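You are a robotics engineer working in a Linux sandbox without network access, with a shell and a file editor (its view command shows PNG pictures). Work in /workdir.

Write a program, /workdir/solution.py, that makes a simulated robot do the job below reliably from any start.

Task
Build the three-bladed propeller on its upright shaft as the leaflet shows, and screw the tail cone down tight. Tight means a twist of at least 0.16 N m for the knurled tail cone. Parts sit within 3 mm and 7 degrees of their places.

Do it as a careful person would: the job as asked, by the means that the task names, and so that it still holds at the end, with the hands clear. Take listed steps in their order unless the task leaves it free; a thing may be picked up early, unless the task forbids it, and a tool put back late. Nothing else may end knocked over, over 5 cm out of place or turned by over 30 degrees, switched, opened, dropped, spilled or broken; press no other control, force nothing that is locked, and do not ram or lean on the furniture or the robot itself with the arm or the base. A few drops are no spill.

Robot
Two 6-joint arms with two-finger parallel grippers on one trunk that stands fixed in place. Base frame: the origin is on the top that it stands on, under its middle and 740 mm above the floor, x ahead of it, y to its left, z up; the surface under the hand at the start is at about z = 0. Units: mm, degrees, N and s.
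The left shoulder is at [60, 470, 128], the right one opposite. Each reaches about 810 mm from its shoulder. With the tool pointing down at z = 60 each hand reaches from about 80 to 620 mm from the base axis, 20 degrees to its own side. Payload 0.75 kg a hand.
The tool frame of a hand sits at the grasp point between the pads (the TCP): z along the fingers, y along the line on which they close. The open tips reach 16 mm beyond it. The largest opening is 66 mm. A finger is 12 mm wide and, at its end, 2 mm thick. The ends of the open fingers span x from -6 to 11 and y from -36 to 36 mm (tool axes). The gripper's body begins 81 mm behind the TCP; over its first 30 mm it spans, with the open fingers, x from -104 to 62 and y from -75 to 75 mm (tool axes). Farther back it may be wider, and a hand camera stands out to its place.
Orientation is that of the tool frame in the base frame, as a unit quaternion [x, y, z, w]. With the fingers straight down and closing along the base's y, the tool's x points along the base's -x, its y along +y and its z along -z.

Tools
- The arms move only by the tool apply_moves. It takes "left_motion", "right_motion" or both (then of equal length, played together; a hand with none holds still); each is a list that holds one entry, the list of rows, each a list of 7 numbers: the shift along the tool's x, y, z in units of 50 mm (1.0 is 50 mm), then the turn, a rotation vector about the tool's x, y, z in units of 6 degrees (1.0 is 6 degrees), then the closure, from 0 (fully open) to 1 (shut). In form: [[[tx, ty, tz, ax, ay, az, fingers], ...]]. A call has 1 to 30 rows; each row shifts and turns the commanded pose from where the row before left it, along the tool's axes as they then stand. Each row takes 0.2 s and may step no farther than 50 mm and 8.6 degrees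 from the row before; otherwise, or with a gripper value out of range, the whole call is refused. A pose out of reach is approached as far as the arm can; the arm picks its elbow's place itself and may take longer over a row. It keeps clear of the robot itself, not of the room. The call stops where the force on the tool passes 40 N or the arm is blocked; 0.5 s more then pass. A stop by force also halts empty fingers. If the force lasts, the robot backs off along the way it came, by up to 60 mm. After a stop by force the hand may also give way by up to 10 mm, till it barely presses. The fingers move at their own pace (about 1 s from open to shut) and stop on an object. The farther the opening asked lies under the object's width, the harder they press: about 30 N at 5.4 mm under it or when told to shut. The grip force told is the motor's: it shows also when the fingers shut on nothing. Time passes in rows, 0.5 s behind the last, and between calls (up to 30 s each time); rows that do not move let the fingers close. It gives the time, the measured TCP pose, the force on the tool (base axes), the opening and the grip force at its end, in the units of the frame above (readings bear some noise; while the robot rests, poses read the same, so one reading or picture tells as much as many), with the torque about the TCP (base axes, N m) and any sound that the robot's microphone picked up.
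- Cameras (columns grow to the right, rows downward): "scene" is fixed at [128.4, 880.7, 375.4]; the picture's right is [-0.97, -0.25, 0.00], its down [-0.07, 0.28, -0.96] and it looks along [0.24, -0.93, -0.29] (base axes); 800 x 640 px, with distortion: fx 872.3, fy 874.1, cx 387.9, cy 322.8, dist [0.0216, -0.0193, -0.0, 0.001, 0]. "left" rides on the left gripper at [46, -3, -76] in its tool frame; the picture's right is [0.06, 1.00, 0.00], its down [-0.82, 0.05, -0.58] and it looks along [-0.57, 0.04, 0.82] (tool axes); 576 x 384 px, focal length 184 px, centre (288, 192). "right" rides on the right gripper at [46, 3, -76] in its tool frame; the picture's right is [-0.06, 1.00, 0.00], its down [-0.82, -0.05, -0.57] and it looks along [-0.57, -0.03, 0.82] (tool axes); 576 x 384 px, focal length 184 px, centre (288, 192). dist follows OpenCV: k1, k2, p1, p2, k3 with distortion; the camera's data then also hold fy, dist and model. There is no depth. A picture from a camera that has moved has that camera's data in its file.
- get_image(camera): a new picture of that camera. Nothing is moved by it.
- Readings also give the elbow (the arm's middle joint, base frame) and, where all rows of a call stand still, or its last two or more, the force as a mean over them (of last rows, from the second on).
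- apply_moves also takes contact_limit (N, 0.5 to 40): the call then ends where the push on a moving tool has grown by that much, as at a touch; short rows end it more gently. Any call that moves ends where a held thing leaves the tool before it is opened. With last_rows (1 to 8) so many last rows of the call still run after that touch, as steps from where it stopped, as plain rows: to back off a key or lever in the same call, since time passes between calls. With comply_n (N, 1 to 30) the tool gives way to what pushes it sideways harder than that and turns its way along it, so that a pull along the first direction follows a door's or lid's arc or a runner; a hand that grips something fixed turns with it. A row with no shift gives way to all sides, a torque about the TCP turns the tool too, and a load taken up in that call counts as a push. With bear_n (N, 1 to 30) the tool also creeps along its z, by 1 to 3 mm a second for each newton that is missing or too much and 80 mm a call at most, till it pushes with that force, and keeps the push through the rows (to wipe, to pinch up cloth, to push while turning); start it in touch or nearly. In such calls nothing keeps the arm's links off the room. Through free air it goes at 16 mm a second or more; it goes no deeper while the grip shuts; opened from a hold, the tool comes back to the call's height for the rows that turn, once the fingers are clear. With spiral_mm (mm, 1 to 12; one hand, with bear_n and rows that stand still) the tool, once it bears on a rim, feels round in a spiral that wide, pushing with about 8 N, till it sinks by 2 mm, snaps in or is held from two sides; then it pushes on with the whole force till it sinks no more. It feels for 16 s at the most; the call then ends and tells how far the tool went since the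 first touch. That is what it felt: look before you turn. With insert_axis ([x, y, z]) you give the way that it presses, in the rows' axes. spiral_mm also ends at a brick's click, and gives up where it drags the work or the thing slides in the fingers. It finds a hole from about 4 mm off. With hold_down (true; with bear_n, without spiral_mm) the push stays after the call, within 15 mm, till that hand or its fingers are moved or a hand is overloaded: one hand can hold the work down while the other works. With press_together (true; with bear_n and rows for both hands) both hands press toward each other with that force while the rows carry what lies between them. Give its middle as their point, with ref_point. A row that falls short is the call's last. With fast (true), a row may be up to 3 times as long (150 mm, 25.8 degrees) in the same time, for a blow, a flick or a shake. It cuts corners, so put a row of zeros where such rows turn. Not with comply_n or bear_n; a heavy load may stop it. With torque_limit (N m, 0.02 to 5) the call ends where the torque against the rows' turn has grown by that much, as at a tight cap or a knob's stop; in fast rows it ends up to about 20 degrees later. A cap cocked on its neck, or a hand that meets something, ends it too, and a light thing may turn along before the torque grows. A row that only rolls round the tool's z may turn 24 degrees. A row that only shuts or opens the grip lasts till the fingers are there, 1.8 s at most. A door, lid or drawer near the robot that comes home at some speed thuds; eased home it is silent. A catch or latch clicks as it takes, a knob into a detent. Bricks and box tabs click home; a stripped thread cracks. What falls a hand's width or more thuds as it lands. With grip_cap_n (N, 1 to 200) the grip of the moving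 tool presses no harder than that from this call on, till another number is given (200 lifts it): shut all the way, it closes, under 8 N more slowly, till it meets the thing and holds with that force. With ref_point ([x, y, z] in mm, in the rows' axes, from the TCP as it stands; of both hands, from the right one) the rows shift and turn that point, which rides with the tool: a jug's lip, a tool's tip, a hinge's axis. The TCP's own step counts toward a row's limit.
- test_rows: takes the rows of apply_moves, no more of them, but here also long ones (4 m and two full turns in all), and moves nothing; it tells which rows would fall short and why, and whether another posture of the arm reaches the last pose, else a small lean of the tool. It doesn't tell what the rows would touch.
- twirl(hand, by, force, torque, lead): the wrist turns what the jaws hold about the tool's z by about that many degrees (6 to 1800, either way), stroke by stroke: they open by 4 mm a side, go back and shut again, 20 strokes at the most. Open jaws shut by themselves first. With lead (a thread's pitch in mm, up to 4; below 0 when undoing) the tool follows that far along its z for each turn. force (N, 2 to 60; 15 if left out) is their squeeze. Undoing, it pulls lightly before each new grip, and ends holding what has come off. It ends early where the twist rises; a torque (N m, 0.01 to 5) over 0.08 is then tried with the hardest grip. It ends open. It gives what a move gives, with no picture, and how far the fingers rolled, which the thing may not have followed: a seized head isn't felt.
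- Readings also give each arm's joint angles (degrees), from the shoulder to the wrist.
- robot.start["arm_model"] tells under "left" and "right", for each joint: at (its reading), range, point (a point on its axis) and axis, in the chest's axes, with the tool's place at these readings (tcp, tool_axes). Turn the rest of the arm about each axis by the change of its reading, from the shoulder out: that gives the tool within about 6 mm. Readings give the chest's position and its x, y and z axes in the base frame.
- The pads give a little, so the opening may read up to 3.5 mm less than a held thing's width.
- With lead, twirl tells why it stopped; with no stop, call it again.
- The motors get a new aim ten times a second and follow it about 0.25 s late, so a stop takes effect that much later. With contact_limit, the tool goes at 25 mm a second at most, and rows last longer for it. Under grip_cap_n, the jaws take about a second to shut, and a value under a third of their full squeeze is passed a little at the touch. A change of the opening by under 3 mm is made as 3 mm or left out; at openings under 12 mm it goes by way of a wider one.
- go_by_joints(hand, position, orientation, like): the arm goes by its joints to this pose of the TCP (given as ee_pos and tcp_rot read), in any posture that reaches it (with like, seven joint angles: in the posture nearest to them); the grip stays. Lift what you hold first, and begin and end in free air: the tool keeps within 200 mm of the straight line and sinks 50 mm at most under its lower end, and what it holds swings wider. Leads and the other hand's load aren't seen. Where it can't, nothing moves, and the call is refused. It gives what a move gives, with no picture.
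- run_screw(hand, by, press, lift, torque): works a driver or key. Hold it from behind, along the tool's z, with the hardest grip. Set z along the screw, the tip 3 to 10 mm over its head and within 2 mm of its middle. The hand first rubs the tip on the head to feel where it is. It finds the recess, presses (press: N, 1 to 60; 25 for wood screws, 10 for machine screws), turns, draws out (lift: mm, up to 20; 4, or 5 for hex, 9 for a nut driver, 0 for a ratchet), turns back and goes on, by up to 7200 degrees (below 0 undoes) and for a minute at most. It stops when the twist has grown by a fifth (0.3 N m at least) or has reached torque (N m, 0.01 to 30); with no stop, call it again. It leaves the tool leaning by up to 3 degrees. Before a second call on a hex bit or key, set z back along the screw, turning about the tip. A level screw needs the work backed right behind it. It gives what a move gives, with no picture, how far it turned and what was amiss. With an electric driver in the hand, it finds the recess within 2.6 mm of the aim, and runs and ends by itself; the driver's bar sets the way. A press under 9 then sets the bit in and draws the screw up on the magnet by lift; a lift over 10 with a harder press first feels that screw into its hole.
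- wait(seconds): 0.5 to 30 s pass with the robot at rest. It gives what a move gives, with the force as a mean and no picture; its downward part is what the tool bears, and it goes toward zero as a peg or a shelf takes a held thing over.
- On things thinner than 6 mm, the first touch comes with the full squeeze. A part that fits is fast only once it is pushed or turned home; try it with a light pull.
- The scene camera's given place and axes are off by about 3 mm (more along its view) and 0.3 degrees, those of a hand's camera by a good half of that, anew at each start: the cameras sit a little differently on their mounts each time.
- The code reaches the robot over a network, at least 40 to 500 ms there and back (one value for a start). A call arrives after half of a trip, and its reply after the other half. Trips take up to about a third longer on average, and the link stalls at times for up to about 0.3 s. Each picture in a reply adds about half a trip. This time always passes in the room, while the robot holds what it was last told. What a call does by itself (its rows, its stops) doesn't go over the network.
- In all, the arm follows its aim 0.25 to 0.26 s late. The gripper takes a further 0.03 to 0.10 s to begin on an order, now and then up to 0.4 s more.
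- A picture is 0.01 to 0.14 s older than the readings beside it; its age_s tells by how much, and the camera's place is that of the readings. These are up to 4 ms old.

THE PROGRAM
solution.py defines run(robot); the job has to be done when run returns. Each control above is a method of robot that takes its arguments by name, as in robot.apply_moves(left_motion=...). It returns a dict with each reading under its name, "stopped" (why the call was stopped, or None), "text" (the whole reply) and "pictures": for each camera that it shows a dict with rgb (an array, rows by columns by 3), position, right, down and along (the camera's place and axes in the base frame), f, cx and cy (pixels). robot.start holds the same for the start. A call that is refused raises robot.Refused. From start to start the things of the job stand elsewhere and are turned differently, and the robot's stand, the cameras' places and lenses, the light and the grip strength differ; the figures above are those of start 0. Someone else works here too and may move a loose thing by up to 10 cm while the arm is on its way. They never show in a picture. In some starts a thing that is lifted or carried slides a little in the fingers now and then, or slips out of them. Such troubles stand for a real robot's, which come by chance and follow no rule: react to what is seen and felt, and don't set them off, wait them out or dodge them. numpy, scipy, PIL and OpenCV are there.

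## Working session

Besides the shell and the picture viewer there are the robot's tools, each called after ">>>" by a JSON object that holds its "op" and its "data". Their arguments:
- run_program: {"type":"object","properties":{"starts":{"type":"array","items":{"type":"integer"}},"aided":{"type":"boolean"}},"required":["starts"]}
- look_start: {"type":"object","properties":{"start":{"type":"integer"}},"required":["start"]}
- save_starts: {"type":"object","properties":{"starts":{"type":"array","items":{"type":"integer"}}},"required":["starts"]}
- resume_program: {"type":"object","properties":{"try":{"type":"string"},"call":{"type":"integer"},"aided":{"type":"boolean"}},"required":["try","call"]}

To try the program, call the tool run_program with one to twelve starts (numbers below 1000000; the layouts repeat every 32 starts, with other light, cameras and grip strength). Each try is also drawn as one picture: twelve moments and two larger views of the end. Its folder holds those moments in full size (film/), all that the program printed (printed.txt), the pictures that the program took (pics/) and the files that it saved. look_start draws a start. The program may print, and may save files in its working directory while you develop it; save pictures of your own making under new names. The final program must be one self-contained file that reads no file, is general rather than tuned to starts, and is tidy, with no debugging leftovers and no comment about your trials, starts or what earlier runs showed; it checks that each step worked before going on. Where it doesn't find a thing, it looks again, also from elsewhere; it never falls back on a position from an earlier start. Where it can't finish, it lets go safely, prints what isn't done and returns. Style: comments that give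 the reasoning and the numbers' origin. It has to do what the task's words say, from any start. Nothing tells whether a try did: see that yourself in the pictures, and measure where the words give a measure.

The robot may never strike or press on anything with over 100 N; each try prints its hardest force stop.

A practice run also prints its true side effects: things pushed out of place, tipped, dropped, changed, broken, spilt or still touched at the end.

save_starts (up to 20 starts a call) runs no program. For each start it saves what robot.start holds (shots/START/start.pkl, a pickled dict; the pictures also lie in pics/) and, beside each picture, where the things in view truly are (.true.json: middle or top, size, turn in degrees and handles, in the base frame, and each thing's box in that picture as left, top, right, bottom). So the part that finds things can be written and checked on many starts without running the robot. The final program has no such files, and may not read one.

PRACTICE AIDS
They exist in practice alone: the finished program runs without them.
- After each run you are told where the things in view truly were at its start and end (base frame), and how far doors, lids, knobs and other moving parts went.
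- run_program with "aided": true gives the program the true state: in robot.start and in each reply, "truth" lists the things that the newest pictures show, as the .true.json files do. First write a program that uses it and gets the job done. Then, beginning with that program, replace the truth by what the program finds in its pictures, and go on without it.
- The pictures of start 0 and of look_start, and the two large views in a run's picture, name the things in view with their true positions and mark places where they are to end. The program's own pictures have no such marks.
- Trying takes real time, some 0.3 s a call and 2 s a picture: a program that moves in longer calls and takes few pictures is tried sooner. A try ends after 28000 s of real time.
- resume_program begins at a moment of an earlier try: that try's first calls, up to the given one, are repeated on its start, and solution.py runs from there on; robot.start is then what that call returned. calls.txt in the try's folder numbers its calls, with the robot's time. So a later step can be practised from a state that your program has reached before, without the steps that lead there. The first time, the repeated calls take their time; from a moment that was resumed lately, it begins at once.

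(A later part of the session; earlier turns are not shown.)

```bash
cd /workdir && wc -l src/*.py dev/*.py && cat build.sh && cat src/a_geom.py
```

```text
   276 src/a_geom.py
   334 src/b_vision.py
   303 src/c_arm.py
   154 src/d_bench.py
   189 src/d_plan.py
   154 src/e_job.py
   216 src/f_work.py
    53 dev/collect.py
    42 dev/dbg.py
    35 dev/exp.py
    67 dev/harness.py
    19 dev/jt.py
    68 dev/kin.py
    42 dev/parts.py
  1626 dev/prog.py
    37 dev/rec.py
     8 dev/sheet.py
    41 dev/shp.py
    18 dev/t1.py
    16 dev/t10.py
    26 dev/t11.py
    21 dev/t12.py
    19 dev/t13.py
    15 dev/t14.py
    22 dev/t15.py
    26 dev/t16.py
    16 dev/t2.py
    23 dev/t20.py
    10 dev/t21.py
     9 dev/t22.py
    11 dev/t23.py
    20 dev/t24.py
    10 dev/t25.py
    10 dev/t3.py
    23 dev/t4.py
    36 dev/t5.py
    38 dev/t6.py
    30 dev/t7.py
     6 dev/t8.py
    10 dev/t9.py
    20 dev/t_close.py
    31 dev/t_plan.py
    33 dev/t_stock.py
    34 dev/t_survey.py
   137 dev/vis.py
     7 dev/vs.py
  4341 total
#!/bin/bash
# build.sh dev|final
cd /workdir; cat src/*.py > dev/prog.py
if [ "$1" = final ]; then cp dev/prog.py solution.py; else cat > solution.py <<'F'
import sys
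sys.path.insert(0,'/workdir/dev')
from harness import run
F
fi
"""Builds the three-bladed propeller on its shaft and screws the tail cone down.

The leaflet's order is: bearing (flange down), washer, dowelled hub half, three vanes,
toothed hub half (teeth between the roots), tail cone.

The arms read their pose some degrees wrong and stick in their joints, while the bores
leave only tenths of a millimetre. So everything is measured in the hand cameras by
fitting the outlines of known shapes: the board and block tell where the hand truly is,
and a part's outline tells how it lies, how it sits in the fingers and whether it is home.

Poses are 4 x 4 matrices; lengths are in mm and angles in degrees unless noted.
"""
import functools
import itertools

import cv2
import numpy as np
from scipy.spatial import ConvexHull, KDTree
from scipy.spatial.transform import Rotation

DEG = np.pi / 180


class Trouble(Exception):
    """A step cannot be done as things stand."""


# ---------------------------------------------------------------------------- geometry

def turn(axis, angle):
    """Turn about x, y or z (0, 1, 2); an array of angles gives a stack of poses."""
    angle = np.asarray(angle, float) * DEG
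    T = np.tile(np.eye(4), angle.shape + (1, 1))
    i, j = (axis + 1) % 3, (axis + 2) % 3
    T[..., i, i] = T[..., j, j] = np.cos(angle)
    T[..., j, i] = np.sin(angle)
    T[..., i, j] = -np.sin(angle)
    return T


def shift(x=0., y=0., z=0.):
    T = np.eye(4)
    T[:3, 3] = x, y, z
    return T


def frame(R, p):
    T = shift(*p)
    T[:3, :3] = R
    return T


def invert(T):
    return frame(T[:3, :3].T, -T[:3, :3].T @ T[:3, 3])


def carry(T, points):
    """The points as the pose T (or each of a stack of poses) places them."""
    points = np.asarray(points, float)
    if T.ndim == 2:
        return points @ T[:3, :3].T + T[:3, 3]
    return points @ T[..., :3, :3].swapaxes(-1, -2) + T[..., None, :3, 3]


def rotvec(R):
    return Rotation.from_matrix(R).as_rotvec() / DEG


def nudge(T, step, about=None):
    """T after a step: a shift and a rotation vector, in base axes, about a point (its own
    origin if none is given). A stack of poses takes a stack of steps."""
    about = T[..., :3, 3] if about is None else about
    R = Rotation.from_rotvec(step[..., 3:].reshape(-1, 3) * DEG).as_matrix()
    R = R.reshape(step.shape[:-1] + (3, 3))
    moved = T.copy()
    moved[..., :3, 3] -= about
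    moved[..., :3, :] = R @ moved[..., :3, :]
    moved[..., :3, 3] += about + step[..., :3]
    return moved


def gap(A, B, point=(0, 0, 0)):
    """The step that takes pose A to pose B, at a point given in their own axes."""
    return np.r_[carry(B, point) - carry(A, point), rotvec(B[:3, :3] @ A[:3, :3].T)]


def length(v):
    return np.linalg.norm(v, axis=-1)


def angle_between(a, b):
    return np.arccos(np.clip((a * b).sum(-1) / length(a) / length(b), -1, 1)) / DEG


def ramp(x, a, b):
    return np.clip((x - a) / (b - a), 0, 1)


def spread(*sigmas):
    return np.diag(np.square(np.array(sigmas, float)))


def box(xs, ys, zs):
    return np.array([[x, y, z] for x in xs for y in ys for z in zs], float)


def lathe(profile, n=36, at=(0, 0)):
    """Points of a turned shape, from its (radius, height) pairs."""
    a = np.arange(n) * 2 * np.pi / n
    return np.vstack([np.c_[at[0] + r * np.cos(a), at[1] + r * np.sin(a), np.full(n, z)]
                      for r, z in profile])


def planes_of(points):
    return np.unique(ConvexHull(points).equations.round(5), axis=0)


# ------------------------------------------------------------------------------ shapes

class Shape:
    """A union of convex solids, with samples along the edges that can show in a picture.

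    holes are rims (centre, radius, side). sheets are solids that hide and collide but
    whose own edges are no true ones; curves gives their outline. keep picks the edge
    samples that are worth matching.
    """

    def __init__(self, solids, holes=(), sheets=(), curves=(), step=1.5, keep=None):
        self.solids = [*solids, *sheets]
        self.planes = [planes_of(s) for s in self.solids]
        self.corners = np.vstack(self.solids)
        self.hull = self.corners[ConvexHull(self.corners).vertices]
        self.middle = (self.hull.min(0) + self.hull.max(0)) / 2
        rows = [row for s in solids for row in self._edge_samples(s, step)]
        for centre, radius, side in holes:
            for a in np.linspace(0, 2 * np.pi, max(12, round(9 * radius / step)), False):
                c, s = np.cos(a), np.sin(a)
                rows.append([*np.add(centre, (radius * c, radius * s, 0)), -s, c, 0,
                             0, 0, side, 0, 0, side, 1, 1])
        for curve in curves:
            for p, t in zip(curve, np.gradient(curve, axis=0)):
                rows.append([*p, *t / length(t), 0, 0, 1, 0, 0, -1, 1, length(t) / step])
        rows = np.array(rows, float)
        if keep:
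            rows = rows[keep(rows[:, :3])]
        self.point, self.tangent, self.face_a, self.face_b = np.split(rows[:, :12], 4, 1)
        self.sharp, self.weight = rows[:, 12] > 0, rows[:, 13]

    @staticmethod
    def _edge_samples(points, step):
        hull = ConvexHull(points)
        normals = hull.equations[:, :3]
        for i, (corners, neighbours) in enumerate(zip(hull.simplices, hull.neighbors)):
            for k, j in enumerate(neighbours):
                fold = normals[i] @ normals[j]
                if j < i or fold > .99999:
                    continue
                a, b = points[np.delete(corners, k)]
                span = length(b - a)
                n = max(1, round(span / step))
                for t in (np.arange(n) + .5) / n:
                    # A fold under 25 degrees is a facet of a round face, not an edge.
                    yield [*(a + t * (b - a)), *(b - a) / span, *normals[i], *normals[j],
                           fold < np.cos(25 * DEG), span / n / step]

    def hides(self, points, eye):
        """Which points the shape hides from the eye (both in the shape's axes)."""
        rays = eye - points
        hidden = np.zeros(len(points), bool)
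        for planes in self.planes:
            slope = rays @ planes[:, :3].T
            depth = points @ planes[:, :3].T + planes[:, 3] + .15  # a face hides not itself
            t = -depth / np.where(abs(slope) < 1e-9, 1e-9, slope)
            enter = np.where(slope < 0, t, -1e9).max(1)
            leave = np.where(slope >= 0, t, 1e9).min(1)
            hidden |= (enter < leave) & (leave > 0) & (enter < 1)
        return hidden

    def edges(self, eye, outline_only):
        rays = eye - self.point
        a, b = (self.face_a * rays).sum(1) > 0, (self.face_b * rays).sum(1) > 0
        shown = np.flatnonzero((a != b) | (self.sharp & a & b & (not outline_only)))
        return shown[~self.hides(self.point[shown], eye)]

    def skin(self, step=2.5):
        """Points all over the surface, about step apart, for collision tests."""
        points = []
        for solid in self.solids:
            for a, b, c in solid[ConvexHull(solid).simplices]:
                n = int(max(length(a - b), length(b - c), length(c - a)) / step * 1.5) + 1
                i, j = np.triu_indices(n + 1)
                points.append(a + np.outer(i / n, b - a) + np.outer(1 - j / n, c - a))
        points = np.vstack(points)
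        return points[np.unique((points / step).round(), axis=0, return_index=True)[1]]


def sectors(radius, half_width, bottom, top):
    """What three channels along 0, 120 and 240 degrees leave standing of a disc."""
    edge = np.arcsin(half_width / radius)
    a = np.linspace(edge, 120 * DEG - edge, 10)
    plan = [*zip(radius * np.cos(a), radius * np.sin(a)), (half_width / 3 ** .5, half_width)]
    points = [(x, y, z) for x, y in plan for z in (bottom, top)]
    return [carry(turn(2, spin), points) for spin in (0, 120, 240)]


def vane_shape():
    """Origin in the middle of the root's hole, blade along x; the same upside down."""
    edge = np.array([(8.4, 4, 4), (12, 6.5, 5.7), (18, 9.7, 8), (26, 15, 10.3),
                     (34, 19.6, 11.4), (42, 23.3, 11.7), (48, 22.7, 10.2), (54, 20.8, 8.5),
                     (60, 17.2, 6.5), (65, 12.1, 3.9), (68, 5, 1.5), (68.5, 0, 0)])
    other = edge * (1, -1, -1)
    sheets = [np.vstack([edge[i:i + 2], other[i:i + 2],
                         box(edge[i:i + 2, 0], (0,), (-1, 1) if i > 1 else (-4, 4))])
              for i in range(len(edge) - 1)]
    t = np.arange(1, len(edge) - 1, .25) + .125
    curve = np.array([np.interp(t, np.arange(len(edge)), c) for c in edge.T]).T
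    return Shape([box((-7.6, 8.4), (-8, 8), (-6.8, 6.8))], sheets=sheets,
                 holes=[((0, 0, 6.8), 2.7, 1), ((0, 0, -6.8), 2.7, -1)],
                 curves=[curve, curve * (1, -1, -1)], step=1.2)


# All sizes were measured in close-up pictures and are good to about 0.2 mm. A turned
# part has its origin in the middle of the face that goes down.
DOWEL_CIRCLE = 17
SHAPES = {
    'bearing': Shape([lathe([(16, 0), (16, 5)]), lathe([(10.9, 5), (10.9, 28)])],
                     holes=[((0, 0, 28), 4.9, 1), ((0, 0, 0), 5, -1)]),
    'washer': Shape([lathe([(16, 0), (16, 4)])],
                    holes=[((0, 0, 4), 5.8, 1), ((0, 0, 0), 5.8, -1)]),
    'dowelled half': Shape(
        [lathe([(21, 0), (26, 4.4), (26, 8)], 48), lathe([(8, 8), (8, 22)], 24),
         *sectors(26, 8.5, 8, 11),
         *(carry(turn(2, spin), lathe([(2.5, 8), (2.5, 19.4)], 16, (DOWEL_CIRCLE, 0)))
           for spin in (0, 120, 240))],
        holes=[((0, 0, 22), 4.9, 1), ((0, 0, 0), 4.9, -1)]),
    'vane': vane_shape(),
    'toothed half': Shape(
        [lathe([(26, 10), (26, 12.2), (19.1, 20)], 48), *sectors(25.4, 8.3, 0, 10)],
        holes=[((0, 0, 20), 4.85, 1), ((0, 0, 10), 4.85, -1)]),
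    'cone': Shape([lathe([(16, 0), (16, 12)]),
                   lathe([(15.5, 12), (15.2, 17), (14.2, 22), (12.2, 27), (8.8, 32), (5, 36),
                          (1.8, 38)])], holes=[((0, 0, 0), 4.1, -1)]),
}
SKINS = {kind: shape.skin() for kind, shape in SHAPES.items()}
COLOURS = {kind: 'brass' for kind in SHAPES} | {'washer': 'red', 'cone': 'steel'}

# The board with what is fixed on it; its origin is on the table, under the shaft.
BOARD_X, BOARD_Y, BOARD_TOP = (-100, 150), (-270, 270), 12
BLOCK_HALF, BLOCK_TOP, SHAFT_TOP = 55.65, 38, 115
PEGS = [(23 + 80 * i, -142) for i in (-1, 0, 1)]
RING, WASHER_POST = (40, 130), (-50, 205)
BOARD = Shape([box(BOARD_X, BOARD_Y, (0, BOARD_TOP))], step=5)
BOARD_RIM = Shape(BOARD.solids, step=5, keep=lambda p: p[:, 2] > BOARD_TOP - .1)
# Only the top of the block shows blue; its edges are rounded by 2.2 mm.
BLOCK = Shape([np.vstack([
    box((-BLOCK_HALF + dx, BLOCK_HALF - dx), (-BLOCK_HALF + dy, BLOCK_HALF - dy), (z,))
    for inset, z in ((0, BOARD_TOP), (0, 35.8), (.17, 36.65), (.65, 37.35), (1.35, 37.83),
                     (2.2, BLOCK_TOP))
    for dx, dy in ((inset, 2.2), (2.2, inset))])], step=3,
    keep=lambda p: (p[:, 2] > 35.7) & (abs(p[:, :2]).min(1) < 52))
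STEELWORK = Shape([lathe([(4.8, BLOCK_TOP), (4.8, 99)], 24),
                   lathe([(4.5, 99), (4.5, SHAFT_TOP)], 24),
                   *(lathe([(4.2, BLOCK_TOP), (4.2, 42.3)], 12, (x, y))
                     for x in (-44, 44) for y in (-44, 44))],
                  step=2, keep=lambda p: p[:, 2] > BLOCK_TOP + .1)
STANDS = Shape([*(box((x - 10.85, x + 10.85), (y - 8.9, y + 8.9), (BOARD_TOP, 24))
                  for x, y in PEGS), lathe([(17.9, BOARD_TOP), (17.9, 18.3)], 32, RING)],
               holes=[((*RING, 18.3), 8.9, 1)], step=2,
               sheets=[*(lathe([(2.5, 24), (2.5, 36)], 8, at) for at in PEGS),
                       lathe([(8, BOARD_TOP), (8, 20)], 12, WASHER_POST),
                       lathe([(4.5, 20), (4.5, 27)], 12, WASHER_POST)],
               keep=lambda p: p[:, 2] > BOARD_TOP + .1)
# The leaflet is a card 297 mm high that leans back; its top edge stands 265 mm high.
LEAFLET_TOP, LEAFLET_RUN = 265, 134
```

```bash
cd /workdir && cat src/b_vision.py
```

```text
# ------------------------------------------------------------------------------ vision

def camera_pose(picture):
    axes = np.array([picture['right'], picture['down'], picture['along']], float).T
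    return frame(Rotation.from_matrix(axes).as_matrix(), picture['position'])


def sample(image, at):
    """The image at an (n, 2) or (n, m, 2) array of pixel positions; 0 outside it."""
    at = np.asarray(at, np.float32)
    values = cv2.remap(image, at.reshape(len(at), -1, 2), None, cv2.INTER_LINEAR)
    return values.reshape(at.shape[:-1] + image.shape[2:])


class View:
    """A hand camera's picture with its pose, its edges and its colour classes."""

    def __init__(self, picture, pose, gain):
        self.pose = pose
        self.focal = picture['f']
        self.centre = np.array([picture['cx'], picture['cy']]) - .5
        self.raw = picture['rgb'][:330]  # lower rows show only the gripper
        image = cv2.GaussianBlur(self.raw * np.float32(gain), (0, 0), .7)
        red, green, blue = cv2.split(image)
        self.light = image.mean(2)
        self.level = cv2.GaussianBlur(self.light, (0, 0), 3) + 30
        # Brass on wood differs more in colour than in brightness.
        channels = cv2.merge([.6 * self.light, red - blue, 1.5 * (red - green)])
        self.dx = cv2.Sobel(channels, -1, 1, 0) / 8
        self.dy = cv2.Sobel(channels, -1, 0, 1) / 8
        self.redness = np.log((red + 8) / (green + 8))
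        self.blueness = np.log((blue + 8) / (green + 8))
        self.free = np.pad(np.ones(np.subtract(self.light.shape, 6), np.uint8), 3)
        self._classes = {}

    def colour(self, name):
        """How surely each pixel has this colour, from 0 to 1.

        With the wood balanced to (redness, blueness) = (0.17, -0.3), brass is near
        (0.33, -0.73), the table (-0.16, -0.13), and steel and paper (0.04, -0.06).
        """
        if name not in self._classes:
            r, b, light, get = self.redness, self.blueness, self.light, self.colour
            self._classes[name] = np.float32({
                'blue': lambda: ramp(b - r, .3, .6),
                'green': lambda: ramp(r, 0, -.08) * ramp(b, .12, .03) * ramp(light, 25, 45),
                'wood': lambda: ramp(r, .02, .1),
                'black': lambda: ramp(light, 105, 75) * ramp(abs(b - r), .6, .4),
                'brass': lambda: ramp(b, -.38, -.5) * ramp(b + r, -.12, -.25),
                'red': lambda: ramp(r, .4, .6) * ramp(b + r, .1, .3),
                'steel': lambda: (ramp(b, -.2, -.12) * ramp(r, -.07, -.02) * ramp(r, .2, .12)
                                  * ramp(b - r, .15, .05) * ramp(light, 60, 85)),
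                'glare': lambda: ramp(self.raw[..., 1].astype(float), 225, 245),
                'not blue': lambda: 1 - get('blue'),
                'not black': lambda: 1 - get('black'),
            }[name]())
        return self._classes[name]

    def evidence(self, kind):
        """Per pixel, from -1 (not a part of this kind) to 1; glare and holes say nothing."""
        own = self.colour(COLOURS[kind])
        against = (1 - self.colour('glare')) * ramp(self.light, 25, 50)
        if COLOURS[kind] == 'steel':  # it mirrors the wood and the table
            against = against * (.3 + .7 * np.maximum(self.colour('brass'), self.colour('blue')))
        elif COLOURS[kind] == 'brass':  # sheen and dowels look grey
            against = against * (1 - self.colour('steel'))
        return np.float32((own - (1 - own) * against) * self.free)

    def grain(self):
        """Per pixel, the edges' direction as cosine and sine of twice its angle."""
        xx, yy, xy = ((a * b).sum(2) for a, b in ((self.dx, self.dx), (self.dy, self.dy),
                                                  (self.dx, self.dy)))
        scale = self.free / (xx + yy + (.025 * self.level) ** 2)
        return cv2.GaussianBlur(cv2.merge([(yy - xx) * scale, -2 * xy * scale]), (0, 0), 1.2)

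    @property
    def eye(self):
        return self.pose[:3, 3]

    def depth(self, points):
        return (points - self.eye) @ self.pose[:3, 2]

    def project(self, points):
        local = (points - self.eye) @ self.pose[:3, :3]
        return self.centre + self.focal * local[..., :2] / np.maximum(local[..., 2:], 1)

    def on_level(self, pixels, z):
        """Where the pixels' rays meet the level z."""
        flat = (np.asarray(pixels, float) - self.centre) / self.focal
        rays = flat @ self.pose[:3, :2].T + self.pose[:3, 2]
        return self.eye + rays * (z - self.eye[2]) / np.minimum(rays[..., 2:], -1e-3)

    def shows(self, points):
        return (sample(self.free, self.project(points)) > 0) & (self.depth(points) > 15)

    def silhouette(self, solids, pose, corner=(0, 0), size=None):
        mask = np.zeros(size or self.free.shape, np.uint8)
        for solid in solids:
            points = carry(pose, solid)
            if self.depth(points).min() > 1:
                pixels = np.int32((self.project(points) - corner) * 8)
                cv2.fillConvexPoly(mask, cv2.convexHull(pixels), 1, shift=3)
        return mask

    def cover(self, solids, pose, margin=2):
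        """Leaves the pixels behind these solids out of all further matching."""
        kernel = np.ones((2 * margin + 1,) * 2, np.uint8)
        self.free = self.free & (1 - cv2.dilate(self.silhouette(solids, pose), kernel))


class Target:
    """A shape that is expected in a view. sides names the colours inside and outside
    its outline, where only the outline is to be matched; blockers may hide it."""

    def __init__(self, view, shape, pose, sides=None, blockers=()):
        self.view, self.shape, self.pose, self.sides = view, shape, pose, sides
        self.blockers = blockers

    def probe(self, pose, reach):
        """Looks across each edge sample, reach pixels to either side, for picture edges."""
        view, shape = self.view, self.shape
        index = shape.edges(carry(invert(pose), view.eye), self.sides is not None)
        points = carry(pose, shape.point[index])
        shown = view.shows(points) if len(index) else np.zeros(0, bool)
        for other, other_pose in self.blockers:
            back = invert(other_pose)
            shown[shown] = ~other.hides(carry(back, points[shown]), carry(back, view.eye))
        if not shown.any():
            return None
        index, points = index[shown], points[shown]
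        local, pixels = carry(invert(view.pose), points), view.project(points)
        along = view.project(points + .1 * shape.tangent[index] @ pose[:3, :3].T) - pixels
        span = length(along) + 1e-9
        along /= span[:, None]
        across = along[:, ::-1] * (-1, 1)
        # pull: pixels across the edge for each mm that the sample moves.
        pull = np.c_[across, -(across * local[:, :2]).sum(1) / local[:, 2]]
        pull = pull * view.focal / local[:, 2:] @ view.pose[:3, :3].T
        outward = (shape.face_a[index] + shape.face_b[index]) @ pose[:3, :3].T
        sign = np.where((pull * outward).sum(1) < 0, -1, 1)[:, None]
        across, along, pull = (across * sign)[:, None], along[:, None], pull * sign
        steps = np.arange(-reach - .5, reach + .6, .5)
        line = pixels[:, None] + steps[:, None] * across
        level = sample(view.level, pixels)[:, None]
        dx, dy = sample(view.dx, line), sample(view.dy, line)
        slope = length(dx * across[..., :1] + dy * across[..., 1:]) / level
        askew = length(dx * along[..., :1] + dy * along[..., 1:]) / level
        before, peak, after = slope[:, :-2], slope[:, 1:-1], slope[:, 2:]
        top = (peak >= before) & (peak > after)
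        bend = np.minimum(before - 2 * peak + after, -1e-9)
        offset = steps[1:-1] + np.where(top, .25 * (before - after) / bend, 0)
        # A step of 2.5 % a pixel is about what grain and shading give by themselves.
        s = np.maximum(peak - 1.5 * askew[:, 1:-1], 0)
        strength = top * s * s / (s * s + .025 ** 2) * (.5 + np.minimum(s, .3) / .3)
        for name, side in zip(self.sides or (), (-2, 2)):
            strength = strength * sample(view.colour(name), line[:, 1:-1] + side * across)
        weight = shape.weight[index] * np.minimum(1, 10 * span * local[:, 2] / view.focal)
        return points, pull, weight, offset, strength


def fit(targets, about, prior, blurs=(4, 2.5, 1.5, 1, .7)):
    """Finds the one step about a point that lays all targets on the pictures' edges.

    Each edge sample is drawn to the picture edges near it, within a blur (pixels) that
    narrows in turn. prior is the step's covariance. Returns the step, the share of the
    edges that found a match, and the information that the pictures gave.
    """
    step, stiffness = np.zeros(6), np.linalg.inv(prior)
    for blur in blurs:
        probes = [t.probe(nudge(t.pose, step, about), np.ceil(2.2 * blur)) for t in targets]
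        if not any(probes):
            return step, 0., np.zeros((6, 6))
        points, pull, weight, offset, strength = map(np.concatenate,
                                                     zip(*filter(None, probes)))
        jacobian = np.c_[pull, np.cross(points - about - step[:3], pull) * DEG]
        change = np.zeros(6)
        for _ in range(4):
            miss = offset - (jacobian @ change)[:, None]
            match = strength * np.exp(-miss * miss / (2 * blur * blur))
            total = match.sum(1)
            found = weight * total / (total + .15)
            weighted = jacobian.T * found / (2 * blur) ** 2
            information = weighted @ jacobian
            force = weighted @ ((match * miss).sum(1) / (total + 1e-9))
            change += np.linalg.solve(information + stiffness,
                                      force - stiffness @ (step + change))
        turned = Rotation.from_rotvec(change[3:] * DEG) * Rotation.from_rotvec(step[3:] * DEG)
        step = np.r_[step[:3] + change[:3], turned.as_rotvec() / DEG]
    return step, found.sum() / weight.sum(), information


def refine(views, kind, pose, prior, blurs=(4, 2.5, 1.5, 1, .7), blockers=()):
    """A part's pose after fitting it to the views, and the share of its edges matched."""
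    shape = SHAPES[kind]
    about = carry(pose, shape.middle)
    targets = [Target(view, shape, pose, blockers=blockers) for view in views]
    step, share, _ = fit(targets, about, prior, blurs)
    return nudge(pose, step, about), share


def overlap(views, kind, pose):
    """How well the part's silhouette agrees with the colours in and just around it."""
    agree = total = 1e-9
    for view in views:
        inside = view.silhouette(SHAPES[kind].solids, pose) & view.free
        if inside.any():
            width = int(np.sqrt(inside.sum()) / 5) + 1
            around = cv2.dilate(inside, np.ones((2 * width + 1,) * 2, np.uint8)) > inside
            evidence = view.evidence(kind)
            agree += evidence[inside > 0].sum() - np.maximum(evidence[around], 0).sum()
            total += inside.sum()
    return agree / total if total > 1 else 0.


# The tilts in which the turned parts come to rest, free or leaning on an edge, each with
# the lead in score that it needs to be believed.
HALF_TILTS = {0: 0, 22: 0, 158: .15, 180: .1}
TILTS = {'bearing': {0: 0, 28: 0, 103: 0, 180: .05}, 'washer': {0: 0, 22: 0},
         'dowelled half': HALF_TILTS, 'toothed half': HALF_TILTS,
         'cone': {0: 0, 90: .05, 107: 0}}
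# Scores under these mean that the part is not there; an empty place gives less than 0.
CONVINCING = {kind: .55 for kind in SHAPES} | {'cone': .3}
UP = np.array([0, 0, 1.])


def attitudes(kind):
    """Families of rough ways in which a part may lie, some 15 to 30 degrees apart."""
    if kind == 'vane':
        return [turn(2, np.arange(0, 360, 15)) @ turn(1, pitch) @ turn(0, roll)
                for pitch, roll in ((9, -16), (5, 5), (0, -48), (22, -10), (-15, -25),
                                    (0, 55), (0, 95))]
    return [turn(2, np.arange(0, 360, 15 if 45 < tilt < 135 else 30 if tilt % 180 else 360))
            @ turn(1, tilt) for tilt in TILTS[kind]]


def merit(views, kind, pose, share, let_down):
    """A pose's score: near 1 for a brass part that is there, 0.5 to 0.9 for the cone."""
    tilt = angle_between(pose[:3, 2], UP)
    oddity = min((lead + .15 * ramp(abs(tilt - usual), 5, 25)
                  for usual, lead in TILTS.get(kind, {}).items()), default=0)
    afloat = abs(pose[2, 3] - let_down(kind, pose)[2, 3])
    return share + .5 * overlap(views, kind, pose) - oddity - .2 * ramp(afloat, 2, 12)


def stencil(view, shape, pose, centre, half):
    """The shape's silhouette and the direction of its edges, to be laid over a view's
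    evidence and grain. An edge counts as much as a strip of colour 9 mm wide."""
    image = np.zeros((2 * half + 1, 2 * half + 1, 3), np.float32)
    image[..., 0] = view.silhouette(shape.solids, pose, centre - half, image.shape[:2])
    index = shape.edges(carry(invert(pose), view.eye), False)
    pixels = view.project(carry(pose, shape.point[index]))
    along = view.project(carry(pose, shape.point[index] + shape.tangent[index])) - pixels
    twice = 2 * np.arctan2(along[:, 1], along[:, 0])
    weight = 9 * shape.weight[index] * length(along) * view.focal / view.depth(pose[:3, 3])
    x, y = np.int32(pixels - centre + half + .5).clip(0, 2 * half).T
    np.add.at(image[..., 1:], (y, x), weight[:, None] * np.c_[np.cos(twice), np.sin(twice)])
    return image


def recognise(views, kind, spot, let_down, reach=22):
    """The best score and pose for a part of this kind within reach of a spot.

    Stencils of all attitudes are slid over the first view, and let_down rests each pose
    on what lies under it. The best few are then fitted to the edges in all views.
    """
    shape, view = SHAPES[kind], views[0]
    scale = view.focal / view.depth(spot)
    half = int(1.5 * scale * length(shape.hull - shape.middle).max()) + 2
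    slack = int(reach * scale)
    centre = view.project(spot).round()
    scene = np.pad(np.dstack([view.evidence(kind), view.grain()]), ((400,), (400,), (0,)))
    scene = cv2.getRectSubPix(scene, (2 * (half + slack) + 1,) * 2, tuple(centre + 400))

    def guess(attitude):
        pose = let_down(kind, shift(*spot - carry(attitude, shape.middle)) @ attitude)
        middle = carry(pose, shape.middle)
        match = cv2.matchTemplate(scene, stencil(view, shape, pose, view.project(middle), half),
                                  cv2.TM_CCORR)
        _, score, _, at = cv2.minMaxLoc(match)
        for _ in range(2):
            step = view.on_level(centre + at - slack, middle[2]) - middle
            pose = let_down(kind, shift(*step) @ pose)
            middle = carry(pose, shape.middle)
        return score, pose

    def best(count, results):
        return sorted(results, key=lambda result: -result[0])[:count]

    def fitted(pose, blurs):
        prior = spread(4, 4, 1.5, 5, 5, 12) if kind == 'cone' else spread(4, 4, 3, 12, 12, 12)
        pose, share = refine(views, kind, pose, prior, blurs)
        return merit(views, kind, pose, share, let_down), pose

    # The cone's outline is too faint for its stencil alone to tell which way it points.
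    guesses = [g for family in attitudes(kind)
               for g in best(12 if kind == 'cone' else 3, map(guess, family))]
    results = []
    for _, pose in best(3, (fitted(pose, (3, 2, 1.3)) for _, pose in best(24 if kind == 'cone' else 9, guesses))):
        if 'half' in kind:  # a silhouette doesn't tell where the channels point
            pose = best(1, (fitted(pose @ turn(2, spin), (2, 1.3))
                            for spin in range(0, 120, 15)))[0][1]
        results.append(fitted(pose, (2, 1.3, 1, .7)))
    return best(1, results)[0]


def find_in_hand(view, kind, pose, grip_point, blockers=()):
    """The pose of a pinched part, and the share of its edges matched, in tool axes.

    Between the pads it can slide along x and z and pivot about y. All of that is tried
    against the picture's grain; a new pose has to match clearly better than the old one.
    """
    shape, grain = SHAPES[kind], view.grain()
    pads = carry(pose, grip_point)
    slides = np.stack(np.mgrid[-8:8.1:.8, :1, -4:12.1:1.], -1).reshape(-1, 3)
    guesses = []
    for pivot in range(-60, 61, 6):
        turned = nudge(pose, np.array([0, 0, 0, 0, pivot, 0.]), pads)
        index = shape.edges(carry(invert(turned), view.eye), False)
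        points = carry(turned, shape.point[index])
        along = view.project(points + shape.tangent[index] @ turned[:3, :3].T) - view.project(points)
        twice = 2 * np.arctan2(along[:, 1], along[:, 0])
        weight = shape.weight[index] * length(along)
        found = sample(grain, view.project(points + slides[:, None]))
        scores = (found * np.c_[np.cos(twice), np.sin(twice)]).sum(-1) @ weight / weight.sum()
        guesses.append((scores.max(), shift(*slides[scores.argmax()]) @ turned))
    results = []
    for guess in [pose] + [guess for _, guess in sorted(guesses, key=lambda g: -g[0])[:6]]:
        guess, share = refine([view], kind, guess, spread(1, .4, 1, 2, 4, 2), (2.5, 1.5, 1, .7), blockers)
        step = gap(pose, guess, grip_point)
        doubt = .07 * ramp(length(step[:3]), 2, 8) + .2 * ramp(length(step[3:]), 5, 40)
        results.append((share + .3 * overlap([view], kind, guess) - doubt, guess, share))
    return max(results, key=lambda result: result[0])[1:]
```

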